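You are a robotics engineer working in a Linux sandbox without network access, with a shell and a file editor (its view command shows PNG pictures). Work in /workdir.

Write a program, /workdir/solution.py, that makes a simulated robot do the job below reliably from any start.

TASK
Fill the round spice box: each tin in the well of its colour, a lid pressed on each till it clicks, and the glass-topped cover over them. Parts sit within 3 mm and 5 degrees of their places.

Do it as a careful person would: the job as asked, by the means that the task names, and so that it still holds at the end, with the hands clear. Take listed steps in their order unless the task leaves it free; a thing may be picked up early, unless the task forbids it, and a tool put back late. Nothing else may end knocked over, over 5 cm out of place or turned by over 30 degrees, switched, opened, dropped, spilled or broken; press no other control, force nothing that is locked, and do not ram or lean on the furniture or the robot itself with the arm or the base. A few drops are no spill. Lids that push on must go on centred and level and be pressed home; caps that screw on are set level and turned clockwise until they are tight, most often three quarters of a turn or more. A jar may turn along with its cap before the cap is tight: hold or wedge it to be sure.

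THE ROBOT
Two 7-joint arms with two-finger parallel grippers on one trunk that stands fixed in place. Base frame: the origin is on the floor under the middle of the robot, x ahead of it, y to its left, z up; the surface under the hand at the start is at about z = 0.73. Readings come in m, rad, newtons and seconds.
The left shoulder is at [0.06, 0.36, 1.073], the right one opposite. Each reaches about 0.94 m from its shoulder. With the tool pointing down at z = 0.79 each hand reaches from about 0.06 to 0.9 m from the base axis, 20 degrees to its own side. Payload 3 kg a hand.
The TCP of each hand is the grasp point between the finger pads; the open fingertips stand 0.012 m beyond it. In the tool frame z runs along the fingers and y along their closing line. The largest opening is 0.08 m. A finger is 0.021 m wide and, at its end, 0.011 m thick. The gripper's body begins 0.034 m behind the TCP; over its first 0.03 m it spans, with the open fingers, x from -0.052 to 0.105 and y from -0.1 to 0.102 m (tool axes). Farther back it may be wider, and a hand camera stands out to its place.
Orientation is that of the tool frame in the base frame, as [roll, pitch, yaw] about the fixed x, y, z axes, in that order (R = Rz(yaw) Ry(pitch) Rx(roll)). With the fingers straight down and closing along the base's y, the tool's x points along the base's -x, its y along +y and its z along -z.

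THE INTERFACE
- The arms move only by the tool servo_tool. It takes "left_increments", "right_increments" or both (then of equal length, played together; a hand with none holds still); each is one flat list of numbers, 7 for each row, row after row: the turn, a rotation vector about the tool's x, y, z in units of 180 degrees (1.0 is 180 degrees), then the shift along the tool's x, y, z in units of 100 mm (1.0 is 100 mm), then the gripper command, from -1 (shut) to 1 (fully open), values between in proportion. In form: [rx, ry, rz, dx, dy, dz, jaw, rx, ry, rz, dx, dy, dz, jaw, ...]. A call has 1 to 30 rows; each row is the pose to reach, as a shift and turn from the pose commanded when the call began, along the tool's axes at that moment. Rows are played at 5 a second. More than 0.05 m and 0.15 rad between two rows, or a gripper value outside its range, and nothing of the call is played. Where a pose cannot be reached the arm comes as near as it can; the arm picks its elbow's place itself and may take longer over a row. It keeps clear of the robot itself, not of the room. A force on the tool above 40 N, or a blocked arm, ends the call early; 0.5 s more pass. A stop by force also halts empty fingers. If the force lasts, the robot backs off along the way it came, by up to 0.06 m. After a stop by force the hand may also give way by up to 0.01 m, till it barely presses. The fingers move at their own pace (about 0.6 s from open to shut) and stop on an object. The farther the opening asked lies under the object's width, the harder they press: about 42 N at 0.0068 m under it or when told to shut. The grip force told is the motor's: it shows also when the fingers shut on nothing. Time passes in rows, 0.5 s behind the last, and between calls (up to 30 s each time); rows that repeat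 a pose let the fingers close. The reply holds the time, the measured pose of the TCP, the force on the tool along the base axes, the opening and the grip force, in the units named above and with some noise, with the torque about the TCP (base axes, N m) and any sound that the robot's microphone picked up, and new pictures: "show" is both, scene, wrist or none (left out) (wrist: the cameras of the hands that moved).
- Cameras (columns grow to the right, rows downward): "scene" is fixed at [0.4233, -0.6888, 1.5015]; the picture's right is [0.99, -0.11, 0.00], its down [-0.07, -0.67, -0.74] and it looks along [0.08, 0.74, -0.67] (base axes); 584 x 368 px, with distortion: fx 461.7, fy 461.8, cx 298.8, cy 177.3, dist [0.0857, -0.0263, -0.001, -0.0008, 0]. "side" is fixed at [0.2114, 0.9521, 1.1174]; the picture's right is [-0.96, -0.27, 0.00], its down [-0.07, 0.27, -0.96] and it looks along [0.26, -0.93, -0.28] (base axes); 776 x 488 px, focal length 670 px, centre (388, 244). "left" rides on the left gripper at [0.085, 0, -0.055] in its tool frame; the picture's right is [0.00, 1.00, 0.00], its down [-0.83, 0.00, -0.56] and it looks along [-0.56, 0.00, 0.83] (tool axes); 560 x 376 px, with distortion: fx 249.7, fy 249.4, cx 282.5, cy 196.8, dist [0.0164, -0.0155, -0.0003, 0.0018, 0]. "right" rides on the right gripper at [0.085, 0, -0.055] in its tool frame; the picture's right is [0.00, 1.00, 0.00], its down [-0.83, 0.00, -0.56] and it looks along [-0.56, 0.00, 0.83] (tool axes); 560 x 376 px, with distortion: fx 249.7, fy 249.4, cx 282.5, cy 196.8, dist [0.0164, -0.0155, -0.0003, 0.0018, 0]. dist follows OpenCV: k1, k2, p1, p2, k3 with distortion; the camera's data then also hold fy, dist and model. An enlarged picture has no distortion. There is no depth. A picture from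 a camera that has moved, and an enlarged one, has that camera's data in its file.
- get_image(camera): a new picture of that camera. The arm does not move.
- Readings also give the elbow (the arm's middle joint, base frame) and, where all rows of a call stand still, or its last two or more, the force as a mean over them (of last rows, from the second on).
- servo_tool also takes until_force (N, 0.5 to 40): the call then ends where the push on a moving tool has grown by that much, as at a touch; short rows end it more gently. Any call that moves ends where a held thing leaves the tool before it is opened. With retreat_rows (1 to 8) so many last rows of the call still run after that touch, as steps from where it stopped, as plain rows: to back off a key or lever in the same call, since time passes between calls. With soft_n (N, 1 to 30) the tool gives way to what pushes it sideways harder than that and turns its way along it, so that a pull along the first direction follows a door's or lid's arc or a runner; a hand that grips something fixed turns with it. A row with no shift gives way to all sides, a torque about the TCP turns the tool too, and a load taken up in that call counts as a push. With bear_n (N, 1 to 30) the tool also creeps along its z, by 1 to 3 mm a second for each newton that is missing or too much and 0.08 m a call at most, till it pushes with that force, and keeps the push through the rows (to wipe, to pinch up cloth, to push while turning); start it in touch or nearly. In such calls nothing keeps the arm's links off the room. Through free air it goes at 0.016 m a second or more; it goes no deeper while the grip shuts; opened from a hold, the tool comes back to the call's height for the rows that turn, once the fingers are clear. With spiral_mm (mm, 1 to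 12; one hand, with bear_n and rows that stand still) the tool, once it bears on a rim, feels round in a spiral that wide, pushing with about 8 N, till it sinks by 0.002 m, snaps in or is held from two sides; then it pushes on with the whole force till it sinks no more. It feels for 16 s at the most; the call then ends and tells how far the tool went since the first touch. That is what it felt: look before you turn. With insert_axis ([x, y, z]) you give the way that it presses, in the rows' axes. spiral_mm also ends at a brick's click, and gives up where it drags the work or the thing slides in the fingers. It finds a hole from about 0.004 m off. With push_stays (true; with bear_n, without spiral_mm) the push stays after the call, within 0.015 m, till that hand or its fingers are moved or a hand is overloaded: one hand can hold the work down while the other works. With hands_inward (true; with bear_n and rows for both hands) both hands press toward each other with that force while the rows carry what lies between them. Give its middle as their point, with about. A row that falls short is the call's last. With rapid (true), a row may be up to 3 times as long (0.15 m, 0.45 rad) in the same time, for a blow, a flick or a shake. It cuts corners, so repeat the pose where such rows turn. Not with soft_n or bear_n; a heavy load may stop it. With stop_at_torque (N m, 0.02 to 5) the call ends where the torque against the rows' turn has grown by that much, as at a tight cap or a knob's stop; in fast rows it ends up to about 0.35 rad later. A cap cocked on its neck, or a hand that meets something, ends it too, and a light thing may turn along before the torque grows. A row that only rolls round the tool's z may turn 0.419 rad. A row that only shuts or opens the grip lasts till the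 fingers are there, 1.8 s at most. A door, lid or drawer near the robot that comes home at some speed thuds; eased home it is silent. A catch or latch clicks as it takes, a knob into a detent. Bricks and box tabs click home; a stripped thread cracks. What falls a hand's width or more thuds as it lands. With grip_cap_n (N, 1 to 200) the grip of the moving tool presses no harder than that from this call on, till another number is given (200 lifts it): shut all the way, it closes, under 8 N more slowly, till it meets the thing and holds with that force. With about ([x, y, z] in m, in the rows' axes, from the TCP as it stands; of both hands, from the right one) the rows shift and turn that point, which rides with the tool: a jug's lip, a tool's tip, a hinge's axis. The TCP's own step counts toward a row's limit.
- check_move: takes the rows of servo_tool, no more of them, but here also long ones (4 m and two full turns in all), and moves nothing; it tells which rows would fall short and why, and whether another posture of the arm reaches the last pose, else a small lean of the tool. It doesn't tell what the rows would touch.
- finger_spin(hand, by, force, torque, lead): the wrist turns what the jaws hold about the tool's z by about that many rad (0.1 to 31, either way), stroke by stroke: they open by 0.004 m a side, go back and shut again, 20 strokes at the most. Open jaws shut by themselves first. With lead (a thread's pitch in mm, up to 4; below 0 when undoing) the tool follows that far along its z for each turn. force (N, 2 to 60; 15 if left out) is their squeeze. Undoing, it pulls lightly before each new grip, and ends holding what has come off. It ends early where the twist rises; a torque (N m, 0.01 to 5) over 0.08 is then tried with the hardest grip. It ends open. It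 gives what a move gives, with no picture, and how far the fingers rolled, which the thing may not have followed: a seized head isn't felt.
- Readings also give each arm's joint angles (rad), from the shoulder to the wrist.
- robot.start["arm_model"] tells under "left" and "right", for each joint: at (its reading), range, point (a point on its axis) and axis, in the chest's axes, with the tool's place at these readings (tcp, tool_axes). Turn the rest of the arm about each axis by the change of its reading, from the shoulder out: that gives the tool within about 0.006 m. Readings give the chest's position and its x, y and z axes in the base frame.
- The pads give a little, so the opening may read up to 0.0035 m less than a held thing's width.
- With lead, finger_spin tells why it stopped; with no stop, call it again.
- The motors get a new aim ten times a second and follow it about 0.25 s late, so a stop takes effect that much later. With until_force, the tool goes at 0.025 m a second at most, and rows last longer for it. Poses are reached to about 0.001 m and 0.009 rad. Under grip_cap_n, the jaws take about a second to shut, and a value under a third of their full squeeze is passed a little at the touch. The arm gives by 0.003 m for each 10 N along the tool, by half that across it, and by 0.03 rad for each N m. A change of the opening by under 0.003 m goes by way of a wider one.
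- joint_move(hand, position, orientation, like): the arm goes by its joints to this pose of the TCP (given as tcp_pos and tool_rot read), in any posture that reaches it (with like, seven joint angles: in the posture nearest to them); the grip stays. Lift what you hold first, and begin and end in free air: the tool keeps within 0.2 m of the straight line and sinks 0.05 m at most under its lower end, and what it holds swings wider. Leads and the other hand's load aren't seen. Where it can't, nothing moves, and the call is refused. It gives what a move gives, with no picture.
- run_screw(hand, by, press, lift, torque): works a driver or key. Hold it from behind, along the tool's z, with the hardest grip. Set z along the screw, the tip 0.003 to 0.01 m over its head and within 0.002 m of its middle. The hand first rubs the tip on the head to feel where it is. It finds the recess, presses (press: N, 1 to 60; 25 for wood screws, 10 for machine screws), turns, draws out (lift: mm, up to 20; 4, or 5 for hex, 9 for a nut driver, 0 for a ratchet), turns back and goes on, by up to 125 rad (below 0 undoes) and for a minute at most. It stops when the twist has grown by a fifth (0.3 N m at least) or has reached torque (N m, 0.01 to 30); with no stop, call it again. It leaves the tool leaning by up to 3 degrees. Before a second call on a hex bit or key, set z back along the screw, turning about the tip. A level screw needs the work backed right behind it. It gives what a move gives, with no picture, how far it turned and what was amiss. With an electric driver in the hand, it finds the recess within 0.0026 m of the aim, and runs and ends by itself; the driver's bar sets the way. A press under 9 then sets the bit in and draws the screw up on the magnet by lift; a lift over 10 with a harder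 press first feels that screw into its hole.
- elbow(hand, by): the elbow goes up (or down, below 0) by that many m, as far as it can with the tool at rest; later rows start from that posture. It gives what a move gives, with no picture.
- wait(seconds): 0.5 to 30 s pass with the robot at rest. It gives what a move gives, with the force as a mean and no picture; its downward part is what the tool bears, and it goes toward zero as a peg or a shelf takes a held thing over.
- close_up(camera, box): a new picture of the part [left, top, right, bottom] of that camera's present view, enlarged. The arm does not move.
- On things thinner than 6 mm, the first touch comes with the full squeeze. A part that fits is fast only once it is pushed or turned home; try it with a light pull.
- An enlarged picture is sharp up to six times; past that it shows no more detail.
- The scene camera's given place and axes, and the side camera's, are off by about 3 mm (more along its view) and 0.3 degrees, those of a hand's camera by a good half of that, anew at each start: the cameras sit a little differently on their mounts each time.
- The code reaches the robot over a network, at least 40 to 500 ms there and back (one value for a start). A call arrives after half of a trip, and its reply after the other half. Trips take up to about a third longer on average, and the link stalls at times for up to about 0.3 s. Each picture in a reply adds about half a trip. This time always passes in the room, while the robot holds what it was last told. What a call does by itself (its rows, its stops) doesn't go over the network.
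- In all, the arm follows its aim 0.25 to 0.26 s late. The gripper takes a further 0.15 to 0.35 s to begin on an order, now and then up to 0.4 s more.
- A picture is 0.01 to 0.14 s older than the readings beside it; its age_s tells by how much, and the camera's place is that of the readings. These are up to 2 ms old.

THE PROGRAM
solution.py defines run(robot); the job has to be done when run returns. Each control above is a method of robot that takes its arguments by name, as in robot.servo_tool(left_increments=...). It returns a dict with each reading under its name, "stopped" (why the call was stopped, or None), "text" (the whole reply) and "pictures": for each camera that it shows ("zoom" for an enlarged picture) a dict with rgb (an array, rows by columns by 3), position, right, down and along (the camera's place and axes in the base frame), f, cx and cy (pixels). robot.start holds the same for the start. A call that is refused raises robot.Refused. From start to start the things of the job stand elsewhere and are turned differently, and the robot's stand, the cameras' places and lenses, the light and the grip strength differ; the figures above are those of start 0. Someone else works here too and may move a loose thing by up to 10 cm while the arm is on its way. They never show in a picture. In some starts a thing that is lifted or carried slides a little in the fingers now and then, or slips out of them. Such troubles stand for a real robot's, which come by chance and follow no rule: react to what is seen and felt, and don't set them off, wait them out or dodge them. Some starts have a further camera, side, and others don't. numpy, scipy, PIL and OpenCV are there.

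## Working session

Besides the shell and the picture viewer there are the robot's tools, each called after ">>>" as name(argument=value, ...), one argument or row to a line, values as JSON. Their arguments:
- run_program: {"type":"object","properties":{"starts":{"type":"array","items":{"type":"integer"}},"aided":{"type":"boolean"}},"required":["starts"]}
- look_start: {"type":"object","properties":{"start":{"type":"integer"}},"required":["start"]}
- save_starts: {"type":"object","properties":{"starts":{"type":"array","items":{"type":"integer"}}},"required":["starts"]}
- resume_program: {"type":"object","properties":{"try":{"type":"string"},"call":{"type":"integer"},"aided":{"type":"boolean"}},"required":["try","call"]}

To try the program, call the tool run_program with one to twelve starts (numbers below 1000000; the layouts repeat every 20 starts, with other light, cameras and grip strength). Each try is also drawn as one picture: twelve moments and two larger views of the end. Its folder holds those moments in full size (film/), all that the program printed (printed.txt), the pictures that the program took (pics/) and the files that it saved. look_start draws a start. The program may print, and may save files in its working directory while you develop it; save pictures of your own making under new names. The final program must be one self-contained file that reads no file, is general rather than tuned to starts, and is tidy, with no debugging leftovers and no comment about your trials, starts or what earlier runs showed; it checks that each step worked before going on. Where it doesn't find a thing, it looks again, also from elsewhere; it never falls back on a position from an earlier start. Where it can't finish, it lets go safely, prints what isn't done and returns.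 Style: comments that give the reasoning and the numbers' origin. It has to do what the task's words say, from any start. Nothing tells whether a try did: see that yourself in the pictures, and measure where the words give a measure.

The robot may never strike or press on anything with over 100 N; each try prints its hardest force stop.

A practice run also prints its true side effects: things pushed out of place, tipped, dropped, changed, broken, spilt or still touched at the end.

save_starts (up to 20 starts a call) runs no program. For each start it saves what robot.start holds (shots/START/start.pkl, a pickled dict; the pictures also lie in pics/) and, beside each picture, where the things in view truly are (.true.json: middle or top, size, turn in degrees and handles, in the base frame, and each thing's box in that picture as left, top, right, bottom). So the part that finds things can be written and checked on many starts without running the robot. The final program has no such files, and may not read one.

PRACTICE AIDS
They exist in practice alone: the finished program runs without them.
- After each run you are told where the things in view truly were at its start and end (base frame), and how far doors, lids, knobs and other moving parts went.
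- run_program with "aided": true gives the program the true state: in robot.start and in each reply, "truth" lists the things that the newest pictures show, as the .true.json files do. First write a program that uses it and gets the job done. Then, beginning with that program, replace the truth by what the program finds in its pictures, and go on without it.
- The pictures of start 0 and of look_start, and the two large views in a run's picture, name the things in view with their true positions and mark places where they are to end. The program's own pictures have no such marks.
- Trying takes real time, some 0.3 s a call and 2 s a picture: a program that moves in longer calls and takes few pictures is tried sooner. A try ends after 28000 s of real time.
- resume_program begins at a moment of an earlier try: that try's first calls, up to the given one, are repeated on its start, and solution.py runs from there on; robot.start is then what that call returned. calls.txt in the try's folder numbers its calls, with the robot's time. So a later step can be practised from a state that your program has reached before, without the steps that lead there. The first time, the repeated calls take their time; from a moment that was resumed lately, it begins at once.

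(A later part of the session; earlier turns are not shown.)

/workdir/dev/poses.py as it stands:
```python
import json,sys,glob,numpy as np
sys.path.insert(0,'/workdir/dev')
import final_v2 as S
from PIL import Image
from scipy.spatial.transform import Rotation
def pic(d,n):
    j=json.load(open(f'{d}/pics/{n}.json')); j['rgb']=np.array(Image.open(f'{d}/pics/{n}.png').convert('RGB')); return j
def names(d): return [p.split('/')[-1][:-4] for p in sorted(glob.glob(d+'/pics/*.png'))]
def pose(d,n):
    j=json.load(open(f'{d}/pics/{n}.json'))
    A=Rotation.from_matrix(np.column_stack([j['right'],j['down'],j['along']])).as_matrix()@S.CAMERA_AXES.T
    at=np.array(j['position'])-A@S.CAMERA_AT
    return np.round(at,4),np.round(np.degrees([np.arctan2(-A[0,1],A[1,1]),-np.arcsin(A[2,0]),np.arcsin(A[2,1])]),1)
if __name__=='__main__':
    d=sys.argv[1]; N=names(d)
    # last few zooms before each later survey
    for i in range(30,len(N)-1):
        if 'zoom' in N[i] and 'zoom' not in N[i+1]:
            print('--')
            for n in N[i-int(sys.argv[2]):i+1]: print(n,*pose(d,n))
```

```bash
cd /workdir && sed -n 420,900p solution.py
```

```text
            best = (total[cell], np.append(plan.xy[cell], yaw))
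    return best


def measure_block(view, kind, pose, z):
    """The block's pose near this one, by its painted rings or by the lids on it, or None."""
    plan = Plan(pose[:2] - 0.12, pose[:2] + 0.12, 0.001)
    score, _ = plan.rim_score(view, z, RIMS[kind])
    # With some wells hidden, the pattern would fit the others just as well one well over.
    score[np.linalg.norm(plan.xy[:, :, None] - well_places(pose), axis=3).min(2) > 0.025] = 0
    _, pose = best_pattern(plan, score, pose[2] + np.radians(np.arange(-10, 10.1, 1)))
    # The tins have 0.7 mm of play, so the lids keep less closely to the pattern.
    pose, fits, seen = fit_rims(view, lambda x: block_rims(kind, x, z), pose, [0.002, 0.002, 0.02],
                                *([(0.0018, 0.0014), 0.0006] if kind == "lid" else []))
    return pose if fits > 0.4 and seen > 0.08 else None


def ring_sightings(view, pose, z):
    """Where a view that isn't calibrated yet shows the painted rings: rays in its axes."""
    # A camera that sits up to 8 mm nearer or farther sees the block at another height.
    plan = Plan(pose[:2] - 0.115, pose[:2] + 0.115, 0.001)
    yaws = pose[2] + np.radians(np.arange(-2, 2.1, 0.5))
    _, pose, z = max(((*best_pattern(plan, plan.joint_score([view], h, RIMS["well"]), yaws), h)
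                      for h in z + np.arange(-0.009, 0.01, 0.003)), key=lambda fit: fit[0])
    (*pose, z), _, _ = fit_rims(view, lambda x: block_rims("well", x, x[3]),
                                [*pose, z], [0.002, 0.002, 0.02, 0.003])
    sightings = []
    for k, place in enumerate(well_places(np.array(pose))):
        xy, fits, seen = fit_rims(view, lambda x: level_rims("well", at_height(x, z)),
                                  place, [0.001, 0.001], bands=(0.0008, 0.0006))
        if fits > 0.4 and seen > 0.7:
            ray = (at_height(xy, z) - view.at) @ view.axes
            sightings.append((view, k, ray / np.linalg.norm(ray)))
    return sightings


def solve_mount(sightings, pose, table_z):
    """The mount correction and table height with which all sightings of the rings agree.

    Returns these, the block's pose, and the typical miss that is left.
    """
    def misses(x):
        wells = np.column_stack([well_places(x[6:9]), np.full(7, x[9] + BLOCK_H)])
        out = []
        for view, k, ray in sightings:
            view.set_mount(x[:6])
            out.append(np.cross((wells[k] - view.at) @ view.axes, ray))
        return np.concatenate(out)
    # A hand camera is off by about 2 mm and 0.2 degrees, says the robot's data.
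    spread = np.array([0.002, 0.002, 0.004] + [0.0035] * 3 + [0.01, 0.01, 0.1, 0.002])
    x = np.concatenate([np.zeros(6), pose, [table_z]])
    for noise in (0.001, 0.0001):
        x = robust_fit(misses, x, spread, noise)
    return x[:6], x[9], x[6:9], np.median(abs(misses(x)))


def find_card(plan, views, z, nearest):
    """The score and pose (x, y, yaw) of the card's foot, which lies beyond x = nearest.

    The foot is a step from wood to white that runs for the card's width and no farther.
    """
    rise = share = 0
    for view in views:
        image, valid = plan.flatten(view, z)
        slope = np.gradient(cv2.GaussianBlur(image[..., 2], (0, 0), 1.3), axis=0)
        rise, share = rise + valid * slope / np.hypot(slope, 0.04), share + valid
    rise = np.float32(rise / np.maximum(share, 1))
    n = int((CARD_WIDTH / 2 + 0.04) / plan.cell)
    i, j = np.mgrid[-(n // 4):n // 4 + 1, -n:n + 1] * plan.cell
    best = (-np.inf, None)
    for yaw in np.radians(np.arange(-10, 10.1, 0.5)):
        across, along = i * np.cos(yaw) + j * np.sin(yaw), j * np.cos(yaw) - i * np.sin(yaw)
        line = np.maximum(0, 1 - abs(across) / plan.cell)
        kernel = np.where(abs(along) < CARD_WIDTH / 2, line, -line)
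        total = cv2.filter2D(rise, -1, np.float32(kernel / kernel.clip(0).sum()),
                             borderType=cv2.BORDER_CONSTANT)
        total[plan.xy[..., 0] < nearest] = -1
        cell = np.unravel_index(total.argmax(), total.shape)
        if total[cell] > best[0]:
            best = (total[cell], np.append(plan.xy[cell], yaw))
    return best


def table_edge(views, start, outward, beside):
    """The point, going outward from start, at which the table's wood gives way to grey.

    It is looked for on parallel lines at the distances in beside, to the left.
    """
    line = start + np.arange(0, 0.25, 0.001)[:, None] * outward
    points = line[:, None] + beside[:, None] * np.cross(UP, outward)
    warmth = np.ma.hstack([np.ma.array(np.log(view.colours(points) + 5) @ (1, 0, -1), mask=~view.sees(points))
                           for view in views])
    warmth = np.ma.median(warmth, axis=1)
    # What no picture shows counts as lying beyond the edge.
    return line[np.argmax((warmth < (warmth[:20].mean() + warmth.min()) / 2).filled(True))]


# ------------------------------------------------------------------- colours

def shade(rgb):
    """Two colour ratios and the brightness, which counts less as shadows change it."""
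    red, green, blue = np.log(np.asarray(rgb, float) + 5)
    return np.array([red - green, blue - green, 0.6 * green])


def ring_shade(views, middle):
    points = middle + (RING_R - 0.0015) * unit_circle(48)
    samples = np.vstack([view.colours(points)[view.sees(points)] for view in views])
    return shade(np.median(samples, axis=0)) if len(samples) >= 12 else None


def wall_shade(views, foot):
    """The shade of a tin's wall below its label; views count by the pixels it fills."""
    shades, weights = [], []
    for view in views:
        ray = view.at - foot
        angle = np.arctan2(ray[1], ray[0]) + np.linspace(-0.8, 0.8, 9)
        arc = foot + TIN_R * np.column_stack([np.cos(angle), np.sin(angle), 0 * angle])
        points = arc + np.linspace(0.005, 0.017, 5)[:, None, None] * UP
        seen = view.sees(points)
        rows = np.linalg.norm(np.subtract(*view.project(points[[0, -1], 4])))
        if seen.mean() > 0.3 and rows > 2.5:
            shades.append(shade(np.median(view.colours(points)[seen], axis=0)))
            weights.append((rows * seen.mean()) ** 2)
    return np.average(shades, axis=0, weights=weights) if shades else None


def shade_costs(shades, names, surface):
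    """How far each shade is from each colour. surface is 0 for rings and 1 for walls."""
    return np.array([[0 if seen is None else np.linalg.norm(seen - shade(COLOURS[name][surface]))
                      for name in names] for seen in shades]).reshape(len(shades), len(names))


def name_colours(shades, names, surface):
    """Give each shade another of these names."""
    return [names[k] for k in linear_sum_assignment(shade_costs(shades, names, surface))[1]]


# ---------------------------------------------------------------------- arms

class Trouble(Exception):
    """A look or a touch disagreed with the map."""


class OutOfReach(Trouble):
    """An arm went only as near to a pose as it could."""


def raised(pose, by):
    return pose + [0, 0, by, 0, 0]


def between(start, end, step, turn_step):
    """Evenly spaced poses after start, up to end."""
    change = end - start
    n = np.ceil(max(np.linalg.norm(change[:3]) / step, np.linalg.norm(change[3:]) / turn_step, 1))
    return [start + change * k / n for k in range(1, int(n) + 1)]


@dataclass(eq=False)
class Part:
    """A part that isn't home yet."""
    kind: str
    top: np.ndarray             # the middle of its top; of the cover's glass
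    shade: np.ndarray = None
    colour: str = None

    def foot(self):
        return self.top - HEIGHT[self.kind] * UP


@dataclass
class Load:
    """A part in the fingers."""
    part: Part
    top: np.ndarray             # the middle of its top in the tool frame
    lean: float                 # the lean at which it is level
    origin: np.ndarray          # the pose at which it was taken
    fast: bool = False          # a lid that has snapped onto its tin

    @property
    def kind(self):
        return self.part.kind

    def axes(self):
        return attitude(0, self.lean).T

    def foot(self):
        return self.top - HEIGHT[self.kind] * self.axes()[:, 2]

    def pose_over(self, foot, yaw):
        """The pose that puts the part level with its foot at this point."""
        return np.array([*(foot - attitude(yaw, self.lean) @ self.foot()), yaw, self.lean])


# The hand in the tool frame, within the span that the robot's data give and checked by
# touch. Body and wrist are slabs with round ends: half length, radius, from z, to z.
HAND_SLABS = [(0.055, 0.052, -0.11, -0.034), (0.0, 0.052, -0.28, -0.034)]
CAMERA_BOX = ((0.0, -0.022, -0.16), (0.107, 0.022, -0.045))


def clearance(points, pose, opening, load=None):
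    """The least gap between the obstacles' points and the hand at this pose, with its load."""
    def gap(beyond):
        return (np.linalg.norm(beyond.clip(0), axis=1) + beyond.max(1).clip(None, 0)).min(initial=0.05)

    def slab_gap(q, half, radius, low, high):
        x, y, z = q.T
        return gap(np.column_stack([np.hypot(x, (abs(y) - half).clip(0)) - radius,
                                    np.maximum(low - z, z - high)]))

    q = (points - pose[:3]) @ attitude(*pose[3:])
    q = q[(abs(q[:, :2]) < 0.15).all(1) & (q[:, 2] < 0.12)]
    gaps = [gap(np.maximum(np.minimum(a, b) - q, q - np.maximum(a, b)))
            for a, b in [CAMERA_BOX] + finger_boxes(opening)]
    gaps += [slab_gap(q, *slab) for slab in HAND_SLABS]
    if load:
        gaps.append(slab_gap((q - load.top) @ load.axes(), 0, RADIUS[load.kind], -HEIGHT[load.kind], 0))
    return min(gaps)


class Arm:
    """One arm: its readings, the pose it was last told to reach (its aim), and its camera."""

    def __init__(self, robot, name):
        self.robot, self.name = robot, name
        self.side = 1 if name == "left" else -1
        self.lens = robot.start["pictures"][name]
        self.mount = np.zeros(6)
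        self.table_z = None     # the table's level in this arm's own readings
        self.load = None
        self.read(robot.start)
        self.jaw = 0.08
        self.aim_here()

    def read(self, reply):
        self.at = np.array(reply[self.name + "_tcp_pos"])
        self.axes = Rotation.from_euler("xyz", reply[self.name + "_tool_rot"]).as_matrix()
        self.width = reply[self.name + "_gripper_width"]
        self.joints = reply[self.name + "_joint angles"]

    def aim_here(self):
        self.told_at, self.told_axes = self.at, self.axes
        self.aim = np.array([*self.at, np.arctan2(-self.axes[0, 1], self.axes[1, 1]),
                             -np.arcsin(self.axes[2, 0])])

    def aim_at(self, pose):
        self.aim, self.told_at, self.told_axes = pose, pose[:3], attitude(*pose[3:])

    def rows(self, poses):
        """The poses as rows of servo_tool: turns and shifts from the pose last told, along its axes."""
        numbers = []
        for pose in poses:
            spin = Rotation.from_matrix(self.told_axes.T @ attitude(*pose[3:])).as_rotvec()
            shift = (pose[:3] - self.told_at) @ self.told_axes
            numbers += [*spin / np.pi, *shift * 10, self.jaw / 0.04 - 1]
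        return [float(x) for x in numbers]

    def servo(self, rows, **options):
        """One call of servo_tool. Raises Trouble if the load is lost."""
        reply = self.robot.servo_tool(**{self.name + "_increments": rows}, **options)
        self.read(reply)
        if self.load and "snap" in reply["text"]:
            self.load.fast = True
        if reply["stopped"] or "soft_n" in options:
            self.aim_here()
        if self.load and self.width < WIDTH[self.load.kind] - 0.008:
            kind, self.load = self.load.kind, None
            raise Trouble(f"the {kind} slipped out of the {self.name} hand")
        return reply

    def move(self, *stops):
        """Go through free air from stop to stop, and come to rest at the last."""
        poses, start = [], self.aim
        for stop in stops:
            # The arm follows a row late: a repeated row keeps it from cutting the corner.
            poses += between(start, stop, 0.03 if self.load else 0.04, 0.13) + [stop]
            start = stop
        poses.append(start)
        for k in range(0, len(poses), 30):
            reply = self.servo(self.rows(poses[k:k + 30]))
            if reply["stopped"]:
                raise Trouble(reply["stopped"])
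            if "out of reach" in reply["text"]:
                self.aim_here()
                raise OutOfReach(f"the {self.name} arm fell short")
            self.aim_at(poses[k:k + 30][-1])
        # Rows count from a pose that the robot doesn't report. Its tally here is drawn a
        # quarter of the way toward each reading at rest, so that it can't drift away.
        twist = Rotation.from_matrix(self.told_axes.T @ self.axes).as_rotvec()
        self.told_at = self.told_at + (self.at - self.told_at) / 4
        self.told_axes = self.told_axes @ Rotation.from_rotvec(twist / 4).as_matrix()

    def lower(self, z, force, aside=(0, 0)):
        """Go straight down to z, or till the push has grown by this force. True if it did."""
        start = self.aim + [*aside, 0, 0, 0]
        end = raised(start, z - start[2])
        reply = self.servo(self.rows(between(start, end, 0.005, 0.13) + [end]), until_force=force)
        if not reply["stopped"]:
            self.aim_at(end)
        elif "row's line" in reply["stopped"]:
            self.aim_at(raised(end, self.at[2] - z))
        return bool(reply["stopped"])

    def press(self, z, force, aside=(0, 0)):
        """Like lower, but giving way sideways, so that a chamfer can lead the load in.

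        A stop acts 0.25 s late; at 6 mm a second that adds only 5 N.
        """
        start = self.aim + [*aside, 0, 0, 0]
        rows = self.rows(between(start, raised(start, z - start[2]), 0.0012, 0.13)[:30])
        return bool(self.servo(rows, until_force=force, soft_n=1)["stopped"])

    def set_jaws(self, opening):
        self.jaw = opening
        self.servo([0.0] * 6 + [float(opening / 0.04 - 1)])

    def wound_up(self):
        """Over many moves the upper arm creeps round its own axis, till it meets a joint's limit."""
        return abs(self.joints[2]) > 0.7

    def unwind(self, posture):
        """Take the posture nearest to these joint angles, with the tool back where it is."""
        angles = Rotation.from_matrix(attitude(*self.aim[3:])).as_euler("xyz")
        self.read(self.robot.joint_move(hand=self.name, position=self.aim[:3].tolist(),
                                        orientation=angles.tolist(), like=posture))
        self.aim_here()

    def strain(self, pose):
        """0 where the arm has room to spare, 1 or more where it is stretched out or folded up.

        By the arm's model the wrist sits 0.207 behind the TCP and 0.088 aside, and the
        elbow lets it be 0.21 to 0.72 from the shoulder.
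        """
        to_wrist = pose[:3] - 0.207 * attitude(*pose[3:])[:, 2] - [0.06, 0.36 * self.side, 1.073]
        span = np.hypot(np.hypot(*to_wrist[:2]) - 0.088, to_wrist[2])
        twist = abs(pose[3] - np.arctan2(to_wrist[1], to_wrist[0]))
        return max(0, (span - 0.68) / 0.035, (0.30 - span) / 0.06, (twist - 1.7) / 0.3)

    def can_reach(self, stops):
        return "every row is in reach" in self.robot.check_move(
            **{self.name + "_increments": self.rows(stops)})["text"]

    def look(self, points=None):
        """A picture of the hand's camera, enlarged to the part that shows these points."""
        if points is None:
            picture = self.robot.get_image(camera=self.name)["pictures"][self.name]
        else:
            right, down, along = (self.axes @ CAMERA_AXES).T
            now = dict(self.lens, position=self.at + self.axes @ CAMERA_AT,
                       right=right, down=down, along=along)
            size = np.array(self.lens["rgb"].shape[1::-1])
            pixels = View(now, self.mount, self.width).project(points).clip(0, size)
            box = [int(x) for x in (*pixels.min(0), *pixels.max(0))]
            picture = self.robot.close_up(camera=self.name, box=box)["pictures"]["zoom"]
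        view = View(picture, self.mount, self.width)
        self.at, self.axes = view.tool_at, view.tool_axes
        return view

    def look_at_load(self, also=np.empty((0, 3))):
        """Measure how the load sits in the fingers, in which it may have slid or tipped."""
        load = self.load
        view = self.look(np.vstack([also, cylinder(self.load_foot(), RADIUS[load.kind] + 0.008,
                                                   HEIGHT[load.kind])]))
        seen = measure_held(view.within(self.at, self.axes), load.kind, load.top, load.lean)
        if seen:
            load.top, load.lean = seen
        return view

    def load_foot(self):
        return self.at + self.axes @ self.load.foot()

    def load_bodies(self):
        """What the load hides from the camera; through the cover's glass it sees the block."""
        load = self.load
        if not load:
            return []
        axes = self.axes @ load.axes()
        if load.kind != "cover":
            return [cylinder(self.load_foot(), RADIUS[load.kind] + 0.001, HEIGHT[load.kind], axes)]
        top = self.at + self.axes @ load.top
        wall = [cylinder(self.load_foot(), r, COVER_H, axes).reshape(-1, int(r * 1000) + 1, 3)
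                for r in (COVER_R + 0.001, GLASS_R - 0.001)]
        wall = [w[:, np.linspace(0, w.shape[1] - 1, 25).astype(int)] for w in wall]
        wall[1] = wall[1][-1:]
        return [cylinder(top, KNOB_R + 0.002, KNOB_H - COVER_H, axes)] + [
            np.vstack([w[:, k:k + 2].reshape(-1, 3) for w in wall]) for k in range(24)]


# ------------------------------------------------------------------- the map

@dataclass(eq=False)
class Well:
    colour: str
    tin: bool = False
    lid: bool = False


class Table:
    """What stands where."""

    def __init__(self):
        self.z = TABLE_Z
        self.block = None       # x, y, yaw
        self.card = None        # x, y, yaw of the middle of its foot
        self.surroundings = []  # points on the card, the wall and the basket
        self.spots = None       # points on the table top, well within its edges
        self.wells = []
        self.parts = []
        self.covered = False

    def place(self, well, height):
        return at_height(well_places(self.block)[self.wells.index(well)], self.z + height)

    def on_card(self, points):
        return np.asarray(points) @ about_z(self.card[2]).T + at_height(self.card, self.z)

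    def card_body(self, height=0.0):
        """The card with the stand behind it, from this height up."""
        outline = (CARD_DEPTH * height / CARD_H, height), (CARD_DEPTH, CARD_H), (CARD_DEPTH, height)
        return self.on_card([(x, side * CARD_WIDTH / 2, z) for side in (-1, 1) for x, z in outline])

    def map_card(self, plan, views):
        score, card = find_card(plan, views, self.z, self.block[0] + BLOCK_R)
        if score > 0.5:
            self.card = card

    def map_surroundings(self, views):
        """The card, the wall at the table's far edge, and the basket beyond its right edge."""
        foot, beside = at_height(self.card, self.z), CARD_WIDTH / 2 + np.arange(0.03, 0.1, 0.004)
        far = table_edge(views, foot + [0.12, 0, 0], np.array([1, 0, 0]), np.append(beside, -beside))[0]
        left, right = (table_edge(views, foot + [0, side * beside[0], 0], np.array([0, side, 0]),
                                  side * np.arange(-0.15, 0.3, 0.01))[1] for side in (1, -1))
        self.spots = sheet((foot[0] - 0.3, right + 0.04, self.z),
                           (foot[0] + 0.05, left - 0.04, self.z), 0.015)
        # The card's face and the two sides of its stand: a box, sheared to a wedge.
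        wedge = sheet((0, -CARD_WIDTH / 2, 0), (CARD_DEPTH, CARD_WIDTH / 2, CARD_H), 0.01)
        wedge = wedge[(wedge[:, 0] == 0) | (abs(wedge[:, 1]) == CARD_WIDTH / 2)]
        wedge[:, 0] += (CARD_DEPTH - wedge[:, 0]) * wedge[:, 2] / CARD_H
        self.surroundings = [self.on_card(wedge), sheet((far, -0.6, self.z), (far, 0.6, self.z + 0.6), 0.012)]
        # The basket's rim, and the cloths in it: from and to how far beyond the edge, and how high.
        for inner, outer, height in ((0.045, 0.075, 0.033), (0.075, 0.2, 0.058)):
            self.surroundings.append(sheet((far - 0.6, right - outer, self.z + height),
                                           (far, right - inner, self.z + height), 0.015))

    def cylinders(self, but=None):
        """Everything round, as (foot, radius, height)."""
        things = [(at_height(self.block, self.z), BLOCK_R, BLOCK_H)]
        for well in self.wells:
            if well.tin and well is not but:
                radius, height = (LID_R, LID_SEATED_H) if well.lid else (TIN_R, TIN_SEATED_H)
                things.append((self.place(well, BLOCK_H), radius, height - BLOCK_H))
        covers = [at_height(self.block, self.z + STEP_H)] if self.covered else []
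        for part in self.parts:
            if part is not but and part.kind == "cover":
                covers.append(part.foot())
            elif part is not but:
                things.append((part.foot(), RADIUS[part.kind], HEIGHT[part.kind]))
        for foot in covers:
            things += [(foot, COVER_R, COVER_H), (foot + COVER_H * UP, KNOB_R, KNOB_H - COVER_H)]
        return things

    def bodies(self, z, but=None):
        """What may hide a rim at this level from a camera above."""
        return [self.card_body(z - self.z)] + [
            cylinder(at_height(foot, max(foot[2], z)), radius + 0.001, foot[2] + height - max(foot[2], z))
            for foot, radius, height in self.cylinders(but) if foot[2] + height > z + 0.002]

    def obstacles(self, but=None):
        """Points on all that the hands must not touch."""
        points = list(self.surroundings)
        for foot, radius, height in self.cylinders(but):
            points.append(cylinder(foot, radius, height))
            points += [cylinder(foot + height * UP, r, 0) for r in np.arange(radius - 0.02, 0.02, -0.02)]
        return np.unique(np.vstack(points), axis=0)

    def ring_shades(self, views):
        return [ring_shade(views, at_height(place, self.z + BLOCK_H)) for place in well_places(self.block)]

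    def map_block(self, plan, views):
        """Find the block again, and see which of its wells are still filled and if it is covered."""
```

```bash
cd /workdir && sed -n 900,1397p solution.py
```

```text
        """Find the block again, and see which of its wells are still filled and if it is covered."""
        # The wells show by their rings when empty, else by the tins or lids in them.
        scores = [plan.joint_score(views, self.z + height, RIMS[kind]) for kind, height in
                  (("well", BLOCK_H), ("tin", TIN_SEATED_H), ("lid", LID_SEATED_H))]
        yaws = self.block[2] + np.radians(np.arange(-30, 30, 1))
        best, block = best_pattern(plan, np.max(scores, axis=0), yaws)
        if best < 0.5:
            return False
        self.block = block
        # The pattern repeats every 60 degrees; the rings' colours tell which turn it is.
        outer, names = self.ring_shades(views)[1:], [well.colour for well in self.wells[1:]]
        misfits = [shade_costs(outer[k:] + outer[:k], names, 0).trace() for k in range(6)]
        self.block[2] += np.argmin(misfits) * np.pi / 3
        tins, lids = (plan.value(score, well_places(self.block)) for score in scores[1:])
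        # The record is only overruled where hardly anything of the rim shows.
        for well, tin, lid in zip(self.wells, tins, lids):
            well.lid = well.lid and lid > 0.5
            well.tin = well.tin and (well.lid or tin > 0.3)
        glass = plan.joint_score(views, self.z + STEP_H + COVER_H, RIMS["cover"])
        self.covered = plan.value(glass, self.block[None])[0] > 0.55
        return True

    def map_parts(self, plan, views, held):
        """Find the parts that are neither home nor held. Returns the kinds that are missing."""
        due = {"cover": not self.covered, "tin": sum(not well.tin for well in self.wells),
               "lid": sum(not well.lid for well in self.wells)}
        self.parts, missing = [], []
        for kind, rims, least in (("cover", "cover", 0.55), ("lid", "lid", 0.6), ("tin", "far tin", 0.38)):
            count, z = due[kind] - sum(part.kind == kind for part in held), self.z + HEIGHT[kind]
            peaks = plan.peaks(plan.joint_score(views, z, RIMS[rims]), least) if count else []
            for _, xy in peaks:
                free = all(apart(xy, foot) > radius + RADIUS[kind] - 0.006
                           for foot, radius, _ in self.cylinders())
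                if count and free:
                    self.parts.append(Part(kind, at_height(xy, z)))
                    count -= 1
            missing += [kind] * count
        tins = [part for part in self.parts if part.kind == "tin"]
        for tin in tins:
            tin.shade = self.read_shade(tin, views)
        self.name_tins([part.colour for part in held])
        return missing + ["tin's colour"] * (sum(tin.shade is None for tin in tins) > 1)

    def name_tins(self, held):
        """Each loose tin gets one of the colours that are neither home nor in a hand."""
        tins = [part for part in self.parts if part.kind == "tin"]
        names = [well.colour for well in self.wells if not well.tin and well.colour not in held]
        for tin, name in zip(tins, name_colours([tin.shade for tin in tins], names, 1)):
            tin.colour = name

    def read_shade(self, tin, views):
        foot = tin.foot()
        nearer = [[cylinder(f, r + 0.002, h + 0.001) for f, r, h in self.cylinders(tin)
                   if apart(f, view.at) - r < apart(foot, view.at)] for view in views]
        return wall_shade([view.without(b) for view, b in zip(views, nearer)], foot)

    def still_to_do(self):
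        return ([f"the {well.colour} tin" for well in self.wells if not well.tin]
                + [f"the lid of the {well.colour} tin" for well in self.wells if not well.lid]
                + ["the tins and their lids"] * (not self.wells) + ["the cover"] * (not self.covered))


# ------------------------------------------------------------------- the job

LOOK_Z = 1.03           # survey height of the TCP: 3 cm above the card's top
# Places to survey from, from the middle of the card's foot to either side. Two of them
# look into the pocket between the card's side and the wall.
LOOKOUTS = ((-0.02, 0.27), (-0.07, 0.35), (-0.12, 0.07), (-0.30, 0.0), (-0.28, 0.27))
# Where a hand waits, and the arm's joint angles there with the elbow straight above.
REST = (0.36, 0.52)
REST_POSTURE = [-0.49, -0.6, 0.0, 2.75, 0.0, 1.0, -0.49]
YAWS = np.radians(np.arange(-90, 91, 5))
# Leaning more than UPRIGHT, the camera sees a held part's rim nearly edge on. Leaning
# more than STEEPEST, it would come within 1 cm of the table.
LEANS = (-0.4, -0.3, -0.2, -0.15, -0.1, -0.05, 0.0, 0.05, 0.1, 0.25, 0.35, 0.45, 0.55, 0.65)
UPRIGHT = 0.12
STEEPEST = {"tin": 0.65, "lid": 0.45, "cover": UPRIGHT}
PLAY = 0.012            # the jaws open this much wider than a part to go round it
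RELEASE = 0.007         # and this much to let go of it between its neighbours
GRIP = {"tin": 0.039, "lid": 0.015, "cover": 0.070}     # the TCP above a part's foot
# From this height of the TCP the camera has the whole part in view, and the
# fingertips pass over all that stands on the table.
HOVER = {"tin": 0.095, "lid": 0.095, "cover": 0.16}
CARRY = {"tin": 0.070, "lid": 0.094, "cover": 0.072}    # a part's foot over its place
# A part that is stood down may seem this high above the table; a lid under it would make 0.012.
SLACK = 0.01
# A chamfer leads a part in from 2 mm off. If it stays caught, these offsets are tried,
# first along the camera's line of sight, where the measures are weakest.
NUDGES = 0.0016 * np.array([(0, 0, 0), (0, 0, 0), (-1, 0, 0), (1, 0, 0), (0, 1, 0), (0, -1, 0)])


class Job:
    def __init__(self, robot):
        self.robot = robot
        self.arms = [Arm(robot, "left"), Arm(robot, "right")]
        self.table = Table()
        self.surveys = 0

    # .............................................................. travelling

    def route(self, arm, goal):
        """Stops that lead the hand to the goal clear of everything.

        The straight way is tried first, then ways that go higher or back from the card.
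        """
        points, start, opening = self.table.obstacles(), arm.aim, max(arm.jaw, arm.width)
        # The way needn't be wider than its ends, but the goal may not lie inside anything.
        at_start, at_goal = (clearance(points, p, opening, arm.load) for p in (start, goal))
        enough = min(0.01, at_start, max(at_goal, -0.002)) - 0.002
        detours = sorted(itertools.product((0, 0.06, 0.12, 0.2), (0, 0.03, 0.07, 0.15, 0.25)), key=sum)
        for back, up in detours:
            stops = [goal]
            if back or up:
                x, z = max(start[0], goal[0]) - back, min(start[2], goal[2]) + up
                bends = [np.array([min(p[0], x), p[1], max(p[2], z), *p[3:]]) for p in (start, goal)]
                stops = [p for p in bends if (p != start).any() and (p != goal).any()] + stops
            poses = (p for a, b in zip([start] + stops, stops) for p in between(a, b, 0.012, 0.12))
            if all(clearance(points, p, opening, arm.load) >= enough for p in poses):
                return stops
        raise Trouble(f"the {arm.name} hand has no clear way")

    def go(self, arm, goal):
        # Till the surroundings are mapped, all moves stay high up or near the block.
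        arm.move(*(self.route(arm, goal) if self.table.surroundings else [goal]))

    def rest(self, arm):
        self.go(arm, np.array([REST[0], REST[1] * arm.side, LOOK_Z, 0, arm.load.lean if arm.load else 0]))
        if arm.wound_up() and not arm.load:
            arm.unwind(REST_POSTURE)

    def make_way(self, arm, goal):
        """Send the other hand to its rest if it is near this hand's goal."""
        other = self.arms[arm is self.arms[0]]
        if other.side * other.aim[1] < 0.5 and other.side * (other.aim[1] - goal[1]) < 0.45:
            self.rest(other)

    def travel(self, arm, goal):
        if arm.wound_up() and not arm.load:
            self.rest(arm)
        self.make_way(arm, goal)
        self.go(arm, goal)

    def look_from(self, arm, pose, points=None):
        # A view from as near as the arm gets will do.
        with contextlib.suppress(OutOfReach):
            self.travel(arm, pose)
        return arm.look(points).without(arm.load_bodies())

    # ............................................................... surveying

    def look_down(self, arm, x, y, yaw=0.0):
        # Leaning 0.3 rad back, the camera looks nearly straight down.
        pose = np.array([x, y, LOOK_Z, yaw, -0.3])
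        while arm.strain(pose) > 0.5 and pose[0] > 0.45:
            pose[0] -= 0.02
        return self.look_from(arm, pose)

    def prepare(self):
        """Find the block and the card, calibrate the cameras, and read the wells' colours."""
        table, views = self.table, []
        for arm in self.arms:
            arm.move(raised(arm.aim, max(0, LOOK_Z - arm.aim[2])))
        plan = Plan((0.15, -0.55), (1.0, 0.55), 0.0015)
        # Two views a hand cover the middle of what it reaches; two more go farther out.
        for places in (((0.42, 0.25), (0.52, 0.1)), ((0.56, 0.3), (0.34, 0.32))):
            views += [self.look_down(arm, x, y * arm.side) for arm in self.arms for x, y in places]
            rings = plan.joint_score(views, table.z + BLOCK_H, RIMS["well"])
            score, table.block = best_pattern(plan, rings, np.radians(np.arange(0, 60, 2)))
            table.map_card(plan, views)
            if score > 0.5 and table.card is not None:
                break
        else:
            raise Trouble("the block or the card wasn't found")
        rings = [view for arm in self.arms[::-1] for view in self.calibrate(arm)]
        table.wells = [Well(name) for name in name_colours(table.ring_shades(rings), list(COLOURS), 0)]

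    def calibrate(self, arm):
        """Find how the camera sits on the hand, from three different views of the rings."""
        table, views, sightings = self.table, [], []
        middle = at_height(table.block, table.z + BLOCK_H)
        # Turning the hand tells the camera's error from the block's place, and the second
        # height tells it from the table's level.
        for yaw, lean, height in ((0, -0.45, 0.22), (-1.2, -0.1, 0.16), (1.2, -0.1, 0.16)):
            axes = attitude(yaw, lean)
            along = axes @ CAMERA_AXES[:, 2]
            camera = middle + along * height / along[2]
            pose = np.array([*(camera - axes @ CAMERA_AT), yaw, lean])
            views.append(self.look_from(arm, pose, middle + BLOCK_R * unit_circle(24)))
            sightings += ring_sightings(views[-1], table.block, middle[2])
        if len(sightings) < 12 or len({id(view) for view, _, _ in sightings}) < 3:
            raise Trouble("too few rings were seen to calibrate a camera")
        mount, z, block, miss = solve_mount(sightings, table.block, TABLE_Z)
        # A ring is placed to a tenth of a millimetre, unless the block moved between the views.
        if miss > 0.0002:
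            raise Trouble("the views of the rings don't agree")
        arm.mount, arm.table_z, table.z, table.block = mount, z, z, block
        return views

    def survey(self):
        """Map the table; look again, from a little elsewhere, as long as something is missing."""
        table = self.table
        plan = Plan(table.card[:2] - (0.55, 0.48), table.card[:2] + (0.2, 0.48), 0.0015)
        for _ in range(3):
            x, y, yaw = (0.025, 0.03, 0.35) * np.sin(self.surveys * np.array([2.0, 1.1, 1.6]))
            self.surveys += 1
            views = [self.look_down(arm, table.card[0] + dx + x, table.card[1] + dy * arm.side + y, yaw)
                     for arm in self.arms for dx, dy in LOOKOUTS]
            table.map_card(plan, views)
            views = [view.without([table.card_body()]) for view in views]
            table.map_surroundings(views)
            held = [arm.load.part for arm in self.arms if arm.load]
            missing = table.map_parts(plan, views, held) if table.map_block(plan, views) else ["block"]
            if not missing:
                return
            print("Not seen:", ", ".join(missing))
        if "block" in missing:
            raise Trouble("the block wasn't found")

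    # ................................................................. picking

    def seat(self, kind, well):
        """Where the foot of a part of this kind is to end."""
        table = self.table
        return table.place(well, HOME[kind]) if well else at_height(table.block, table.z + HOME[kind])

    def well_for(self, part):
        """A tin's own well; for a lid the middle one first, then from left to right."""
        table = self.table
        if part.kind == "tin":
            return next(well for well in table.wells if well.colour == part.colour)
        if part.kind == "lid":
            return min((well for well in table.wells if well.tin and not well.lid),
                       key=lambda well: (well is not table.wells[0], -table.place(well, 0)[1]))
        return None

    @staticmethod
    def grip_pose(part, yaw, lean):
        # A leaning fingertip reaches down with its corner, 0.0105 from its middle.
        rise = 0.0105 * abs(np.sin(lean)) - 0.012 * (1 - np.cos(lean))
        return np.array([*(part.foot() + (GRIP[part.kind] + rise) * UP), yaw, lean])

    def choose_grip(self, part, steepest):
        """The hand and pose with which to take the part: clear of things, then plain and near."""
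        kind, points = part.kind, self.table.obstacles(but=part)
        points = points[np.linalg.norm(points - part.top, axis=1) < 0.45]
        seat, options = self.seat(kind, self.well_for(part)), []
        for yaw, lean in itertools.product(YAWS, [lean for lean in LEANS if lean <= steepest]):
            pose = self.grip_pose(part, yaw, lean)
            lifted = raised(pose, CARRY[kind])
            over_seat = np.array([*seat[:2], lifted[2], 0, min(lean, UPRIGHT)])
            gap = min(clearance(points, p, WIDTH[kind] + PLAY) for p in (pose, lifted))
            # A millimetre under 8 of gap costs as much as 0.1 rad of lean or 1 rad of yaw.
            cost = 150 * max(0, 0.008 - gap) + 0.15 * abs(yaw) + 1.5 * abs(lean)
            for arm in self.arms:
                strain = max(arm.strain(p) for p in (pose, lifted, over_seat))
                offside = max(0, (self.table.block[1] - part.top[1]) * arm.side)
                if strain < 1 and gap > -0.002:
                    options.append((cost + 3 * offside + 0.3 * strain, arm, pose))
        for _, arm, pose in sorted(options, key=lambda option: option[0])[:40]:
            self.make_way(arm, pose)
            if arm.can_reach([raised(pose, CARRY[kind]), pose]):
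                return arm, pose
        raise Trouble(f"no grip on a {kind} is clear and in reach")

    def pick(self, part, steepest):
        """Take the part and lift it. Returns the arm that holds it."""
        table, kind = self.table, part.kind
        arm, pose = self.choose_grip(part, steepest)
        table.z = arm.table_z
        part.top[2] = table.z + HEIGHT[kind]
        arm.jaw = WIDTH[kind] + PLAY
        # Leaning toward the camera lowers it by about 0.1 m a radian.
        self.travel(arm, np.array([*pose[:2], table.z + HOVER[kind] + 0.1 * max(0, pose[4]), *pose[3:]]))
        view = arm.look(cylinder(part.foot(), RADIUS[kind] + 0.012, HEIGHT[kind]))
        top = measure(view.without(table.bodies(part.top[2], but=part)), kind, part.top, 0.01)
        if top is None:
            raise Trouble(f"a {kind} is no longer where it was seen")
        shift, part.top = (top - part.top)[:2], top
        if kind == "tin":
            seen = table.read_shade(part, [view])
            part.shade = part.shade if seen is None else seen
            table.name_tins([])
        pose = self.grip_pose(part, *pose[3:])
        if arm.lower(pose[2] + 0.03, 4, shift) or arm.lower(pose[2], 4, 0.5 * (top - arm.at)[:2]):
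            raise Trouble(f"the hand touched something beside a {kind}")
        offset = (part.top - arm.at) @ arm.axes
        arm.set_jaws(0)
        # The pads give by about 1.5 mm.
        if abs(arm.width - WIDTH[kind] + 0.0015) > 0.003:
            raise Trouble(f"the fingers didn't close on a {kind}")
        # Closing, the fingers have centred the part between them.
        arm.load = Load(part, offset * [1, 0, 1], -np.arcsin(arm.axes[2, 0]), pose)
        table.parts.remove(part)
        arm.move(raised(arm.aim, CARRY[kind]))
        return arm

    def fetch(self, part):
        """Pick the part; one that only a steep grip gets out of its corner is taken a second time."""
        arm = self.pick(part, STEEPEST[part.kind])
        if arm.load.origin[4] > UPRIGHT:
            self.stand_down(arm)
            arm = self.pick(part, UPRIGHT)
        return arm

    # ................................................................. placing

    def setting_yaw(self, arm, well):
        """The yaw near the present one with which the open fingers fit best round the seat."""
        load, options = arm.load, []
        points, seat = self.table.obstacles(but=well), self.seat(load.kind, well)
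        points = points[np.linalg.norm(points - seat, axis=1) < 0.45]
        for yaw in YAWS:
            pose = load.pose_over(seat, yaw)
            if arm.strain(pose) < 1:
                gap = clearance(points, pose, WIDTH[load.kind] + RELEASE)
                # A millimetre under 6 of gap costs as much as turning by 2 rad.
                cost = 200 * max(0, 0.006 - gap) + 0.1 * abs(yaw - arm.aim[3]) + 0.05 * abs(yaw)
                options.append((cost, yaw))
        if not options:
            raise Trouble(f"the {arm.name} hand can't reach the block")
        return min(options)[1]

    def measure_seat(self, arm, view, well):
        """Where the load's foot is to end, by the tin for a lid, else by the wells; or None."""
        table, kind = self.table, arm.load.kind
        view = view.without(arm.load_bodies())
        if kind == "lid":
            rim = table.place(well, TIN_SEATED_H)
            seen = measure(view.without(table.bodies(rim[2], but=well)), "tin", rim, 0.008)
            return None if seen is None else at_height(seen, table.z + HOME[kind])
        by, z = ("well", table.z + BLOCK_H) if kind == "tin" else ("lid", table.z + LID_SEATED_H)
        pose = measure_block(view.without(table.bodies(z)), by, table.block, z)
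        # Beyond the survey's error the block has been moved, perhaps by more than a whole well.
        if pose is None or apart(pose, table.block) > 0.006:
            return None
        table.block = pose
        return self.seat(kind, well)

    def put(self, arm):
        """Set the load into its place, press it home and let go."""
        table, load, kind = self.table, arm.load, arm.load.kind
        table.z, well = arm.table_z, self.well_for(load.part)
        yaw, seat = self.setting_yaw(arm, well), self.seat(kind, well)
        around_seat = (cylinder(table.place(well, MOUTH[kind]), 0.036, 0) if kind == "lid" else
                       cylinder(at_height(table.block, table.z + BLOCK_H), BLOCK_R, 0))
        for attempt, nudge in enumerate(NUDGES):
            self.travel(arm, load.pose_over(at_height(seat, table.z + CARRY[kind]), yaw))
            view = arm.look_at_load(around_seat)
            seen = self.measure_seat(arm, view, well)
            if seen is not None:
                seat = seen
            elif kind == "lid" and attempt:
                # The tin has come up with the lid, which proves it fast. Both go back down.
                load.fast = True
            else:
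                raise Trouble(f"the place for a {kind} is no longer where it was")
            # A part that has tipped is better stood down and taken afresh than forced in.
            if abs(load.lean - load.origin[4]) > 0.06 and not load.fast:
                raise Trouble(f"a {kind} has tipped in the fingers")
            if self.press_home(arm, seat + about_z(yaw) @ nudge, yaw):
                break
            arm.move(raised(arm.aim, table.z + CARRY[kind] - arm.load_foot()[2]))
        else:
            raise Trouble(f"a {kind} doesn't go home")
        arm.load = None
        arm.set_jaws(WIDTH[kind] + RELEASE)
        if well:
            setattr(well, kind, True)
        arm.move(raised(arm.aim, 0.05))
        top = seat + HEIGHT[kind] * UP
        seen = measure(arm.look(cylinder(top, RADIUS[kind] + 0.008, 0)), kind, top, 0.004)
        if seen is None:
            raise Trouble(f"a {kind} that was let go isn't seen in its place")
        table.covered = kind == "cover"

    def press_home(self, arm, seat, yaw):
        """Lower the load onto its seat. True if it went all the way, and a lid clicked."""
        load, kind = arm.load, arm.load.kind

        def over_seat(z):
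            return load.pose_over(at_height(seat, z), yaw)

        arm.move(over_seat(arm.load_foot()[2]))
        # Friction keeps the arm a little off its aim, by the same amount as long as it goes
        # on downward. So the aim is corrected on the way, by the miss of the stage before.
        miss = np.zeros(2)
        for z in (arm.load_foot()[2] - 0.012, self.table.z + MOUTH[kind] + 0.005):
            touched = arm.lower(over_seat(z)[2], 5, 0.7 * miss)
            miss = (seat - arm.load_foot())[:2] * (not touched)
            if touched:
                break
        # A lid clicks at about 3 N. Much more than 10 N would turn a caught part in the pads.
        for aside in (0.6 * miss, (0, 0)):
            stopped = arm.press(over_seat(seat[2] - 0.007)[2], 10, aside)
            if abs(arm.load_foot()[2] - seat[2]) > 0.0015:
                arm.look_at_load()
            short = abs(arm.load_foot()[2] - seat[2])
            # The camera tells a slide to about 1.5 mm; a part that is caught stands 4 mm high or more.
            if kind != "lid" and stopped and short < 0.0025:
                return True
            # A lid that is fast is home, unless its tin stands on the block, 18 mm high.
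            if kind == "lid" and load.fast and short < 0.009:
                return True
        return False

    def free_spot(self, arm):
        """The spot and yaw nearest to where the load was taken at which it can be stood down.

        There must also be room to take it again with an upright hand, by twice the map's error.
        """
        load, points = arm.load, self.table.obstacles()
        spots = sorted(self.table.spots, key=lambda spot: apart(spot, load.origin))
        for spot, yaw in itertools.product(spots, (load.origin[3], 0.0)):
            poses = load.pose_over(spot, yaw), np.array([*(spot + GRIP[load.kind] * UP), yaw, 0])
            if all(arm.strain(pose) < 0.8 and clearance(points, pose, WIDTH[load.kind] + PLAY, held) > 0.012
                   for pose, held in zip(poses, (load, None))):
                return at_height(spot, arm.table_z), yaw
        raise Trouble(f"there is no room to stand a {load.kind} down")

    def stand_down(self, arm, slack=SLACK):
        """Stand the load on the table, to take it afresh or to have the hand free to look round."""
        load, kind = arm.load, arm.load.kind
        foot, yaw = self.free_spot(arm)
        standing = load.pose_over(foot, yaw)
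        self.travel(arm, raised(standing, CARRY[kind]))
        touched = arm.lower(standing[2] + 0.015, 4) or arm.press(standing[2] - 0.01, 4)
        if touched and arm.load_foot()[2] > foot[2] + slack:
            arm.look_at_load()
        if touched and arm.load_foot()[2] < foot[2] + slack:
            load.part.top = at_height(arm.load_foot(), foot[2] + HEIGHT[kind])
            self.table.parts.append(load.part)
            arm.load = None
            arm.set_jaws(WIDTH[kind] + PLAY)
        arm.move(raised(arm.aim, CARRY[kind]))
        if arm.load:
            raise Trouble(f"a {kind} couldn't be stood down")

    # ................................................................ the order

    def next_part(self):
        """Tins in the card's order, then lids from left to right, then the cover."""
        table = self.table
        kind = ("tin" if not all(well.tin for well in table.wells) else
                "lid" if not all(well.lid for well in table.wells) else "cover")
        parts = [part for part in table.parts if part.kind == kind]
        if not parts:
            raise Trouble(f"no {kind} is in sight")
        return min(parts, key=lambda p: list(COLOURS).index(p.colour) if kind == "tin" else -p.top[1])

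    def back_off(self, slack=SLACK):
        """Lift the hands out from between things, and stand down what they hold."""
        for arm in self.arms:
            if not arm.load and arm.jaw == 0:
                arm.set_jaws(min(0.08, arm.width + RELEASE))
            with contextlib.suppress(OutOfReach):
                if arm.aim[2] < self.table.z + 0.12:
                    arm.move(raised(arm.aim, self.table.z + 0.12 - arm.aim[2]))
            if arm.load:
                # If the map is too stale for that, the hand keeps its load till after the survey.
                with contextlib.suppress(Trouble):
                    self.stand_down(arm, slack)
            if not arm.load:
                arm.jaw = 0.08

    def fill(self):
        """Map the table and do what is still to be done."""
        self.back_off()
        if not self.table.wells:
            self.prepare()
        self.survey()
        for arm in self.arms:
            if arm.load:
                # The spot has just been seen to be free, so whatever touches is the load itself.
                self.stand_down(arm, slack=np.inf)
        while not self.table.covered:
            self.put(self.fetch(self.next_part()))

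    def work(self):
        """Go on after each trouble, till five in a row have brought the job no further."""
        setbacks, least_left = 0, np.inf
        while not self.table.covered and setbacks < 5:
            try:
                self.fill()
            except (Trouble, self.robot.Refused) as trouble:
                print("Looking again:", trouble)
                left = len(self.table.still_to_do()) if self.table.wells else np.inf
                setbacks, least_left = 1 if left < least_left else setbacks + 1, min(left, least_left)
        with contextlib.suppress(Trouble, self.robot.Refused):
            self.back_off(slack=np.inf)
        for arm in self.arms:
            with contextlib.suppress(Trouble, self.robot.Refused):
                self.rest(arm)
        if not self.table.covered:
            print("Not done:", ", ".join(self.table.still_to_do()))


def run(robot):
    Job(robot).work()
```

```bash
cd /workdir && ls runs/027_start173/film; cat runs/027_start173/printed.txt | head -30; python3 dev/poses.py runs/027_start173 60 | tail -32; ls dev
```

```text
00_0s.png
01_30s.png
02_60s.png
03_103s.png
04_131s.png
05_176s.png
06_226s.png
07_283s.png
08_354s.png
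09_471s.png
10_591s.png
11_713s.png
Looking again: the tin slipped out of the left hand
Not seen: tin
Not seen: tin
Not seen: tin
Looking again: no tin is in sight
Looking again: no grip on a tin is clear and in reach
Looking again: no grip on a tin is clear and in reach
Not seen: tin
Not seen: tin
Not seen: tin
Looking again: no tin is in sight
Not seen: tin
Not seen: tin
Not seen: tin
Looking again: no tin is in sight
Not done: the blue tin, the lid of the green tin, the lid of the blue tin, the lid of the white tin, the lid of the purple tin, the lid of the black tin, the lid of the red tin, the lid of the yellow tin, the cover
124_left [0.3767 0.0393 1.0299] [ -1.2 -17.1  -0.1]
127_left [0.3968 0.3078 1.0323] [ -1.2 -17.2  -0.1]
129_right [ 0.6541 -0.2303  1.0304] [ -1.1 -16.9  -0.1]
131_right [ 0.6077 -0.3116  1.0282] [ -1.  -16.9  -0.1]
134_right [ 0.5573 -0.0305  1.0309] [ -1.1 -17.2   0.1]
137_right [0.3764 0.0389 1.0313] [ -1.1 -17.2   0.1]
139_right [ 0.3989 -0.2301  1.0298] [ -1.1 -17.2   0.1]
142_left [0.6693 0.2825 1.0338] [-19.9 -17.2  -0. ]
144_left [0.6185 0.3649 1.0322] [-19.9 -17.2  -0. ]
147_left [0.5728 0.082  1.0288] [-19.9 -17.2  -0. ]
149_left [0.391  0.0114 1.0289] [-19.9 -17.2  -0. ]
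152_left [0.4097 0.2809 1.0303] [-20.  -16.9   0.3]
154_right [ 0.6714 -0.26    1.0285] [-19.8 -17.1   0. ]
156_right [ 0.6208 -0.3398  1.0311] [-19.8 -17.    0.1]
159_right [ 0.5716 -0.0576  1.0316] [-19.8 -17.    0.1]
162_right [0.389  0.0121 1.03  ] [-20.3 -17.1   0.1]
164_right [ 0.4068 -0.2577  1.0288] [-20.3 -17.1   0.1]
168_zoom [0.3733 0.2822 0.8245] [ 0.1 -2.5  0.1]
176_zoom [ 0.4981 -0.004   0.8386] [-0.2 -2.7  0.1]
183_zoom [ 0.4972 -0.0064  0.8304] [-0.1 -2.3  0.2]
187_zoom [0.6198 0.273  0.8219] [-0.2  0.  -0.2]
193_zoom [ 0.4379 -0.0442  0.8366] [40.2 -0.1 -0.3]
201_zoom [ 0.4368 -0.043   0.8294] [40.2  0.2  0. ]
204_zoom [0.7314 0.2829 0.8326] [-75.2   5.9  -0.1]
211_zoom [ 0.3784 -0.0086  0.837 ] [-24.8   6.2   0.1]
219_zoom [ 0.3767 -0.0101  0.8292] [-24.8   6.    0.2]
222_zoom [0.5062 0.187  0.8225] [-0.3  0.2 -0. ]
228_zoom [0.3746 0.0558 0.835 ] [-34.9  -0.2  -0.1]
236_zoom [0.3763 0.0584 0.8289] [-34.9   0.1   0.2]
239_zoom [0.3445 0.1903 0.8217] [ 0.   0.3 -0. ]
246_zoom [0.4321 0.0938 0.8356] [39.9  0.2 -0.1]
253_zoom [0.4338 0.0948 0.8284] [40.  -0.1 -0. ]
base0.py
build.sh
cards.pkl
cols.pkl
data.py
ed.py
edges.pkl
final.sh
final_v1.py
final_v2.py
final_v3.py
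grab.py
keep139
keep160
keep166
keep167
m0.png
m1.png
mont.py
mounts.pkl
old1
old2
old3
old4
old5
p0_head.py
p1_vision.py
p2_motion.py
p3_job.py
p8_deaf.py
p8_slides.py
p9_dev.py
poses.py
probe.py
replay.py
stats.py
t1.py
t10.py
t11.py
t12.py
t13.py
t14.py
t15.py
t16.py
t17.py
t18.py
t19.py
t2.py
t20.py
t21.py
t22.py
t23.py
t24.py
t25.py
t26.py
t27.py
t27b.py
t28.py
t29.py
t3.py
t30.py
t31.py
t32.py
t33.py
t34.py
t35.py
t36.py
t4.py
t5.py
t5b.py
t5c.py
t6.py
t7.py
t8.py
t9.py
truth.py
vis0.py
```

```bash
cd /workdir && python3 -c "
from PIL import Image
import glob
d='runs/027_start173/pics/'
fs=['081_zoom','092_left','095_left','097_left','099_left','101_left']
ims=[Image.open(d+f+'.png').convert('RGB').resize((560,376)) for f in fs]
W=Image.new('RGB',(560*3,376*2))
for k,i in enumerate(ims): W.paste(i,((k%3)*560,(k//3)*376))
W.save('dev/tmp173.png')
"
```

```text
(no output)
```

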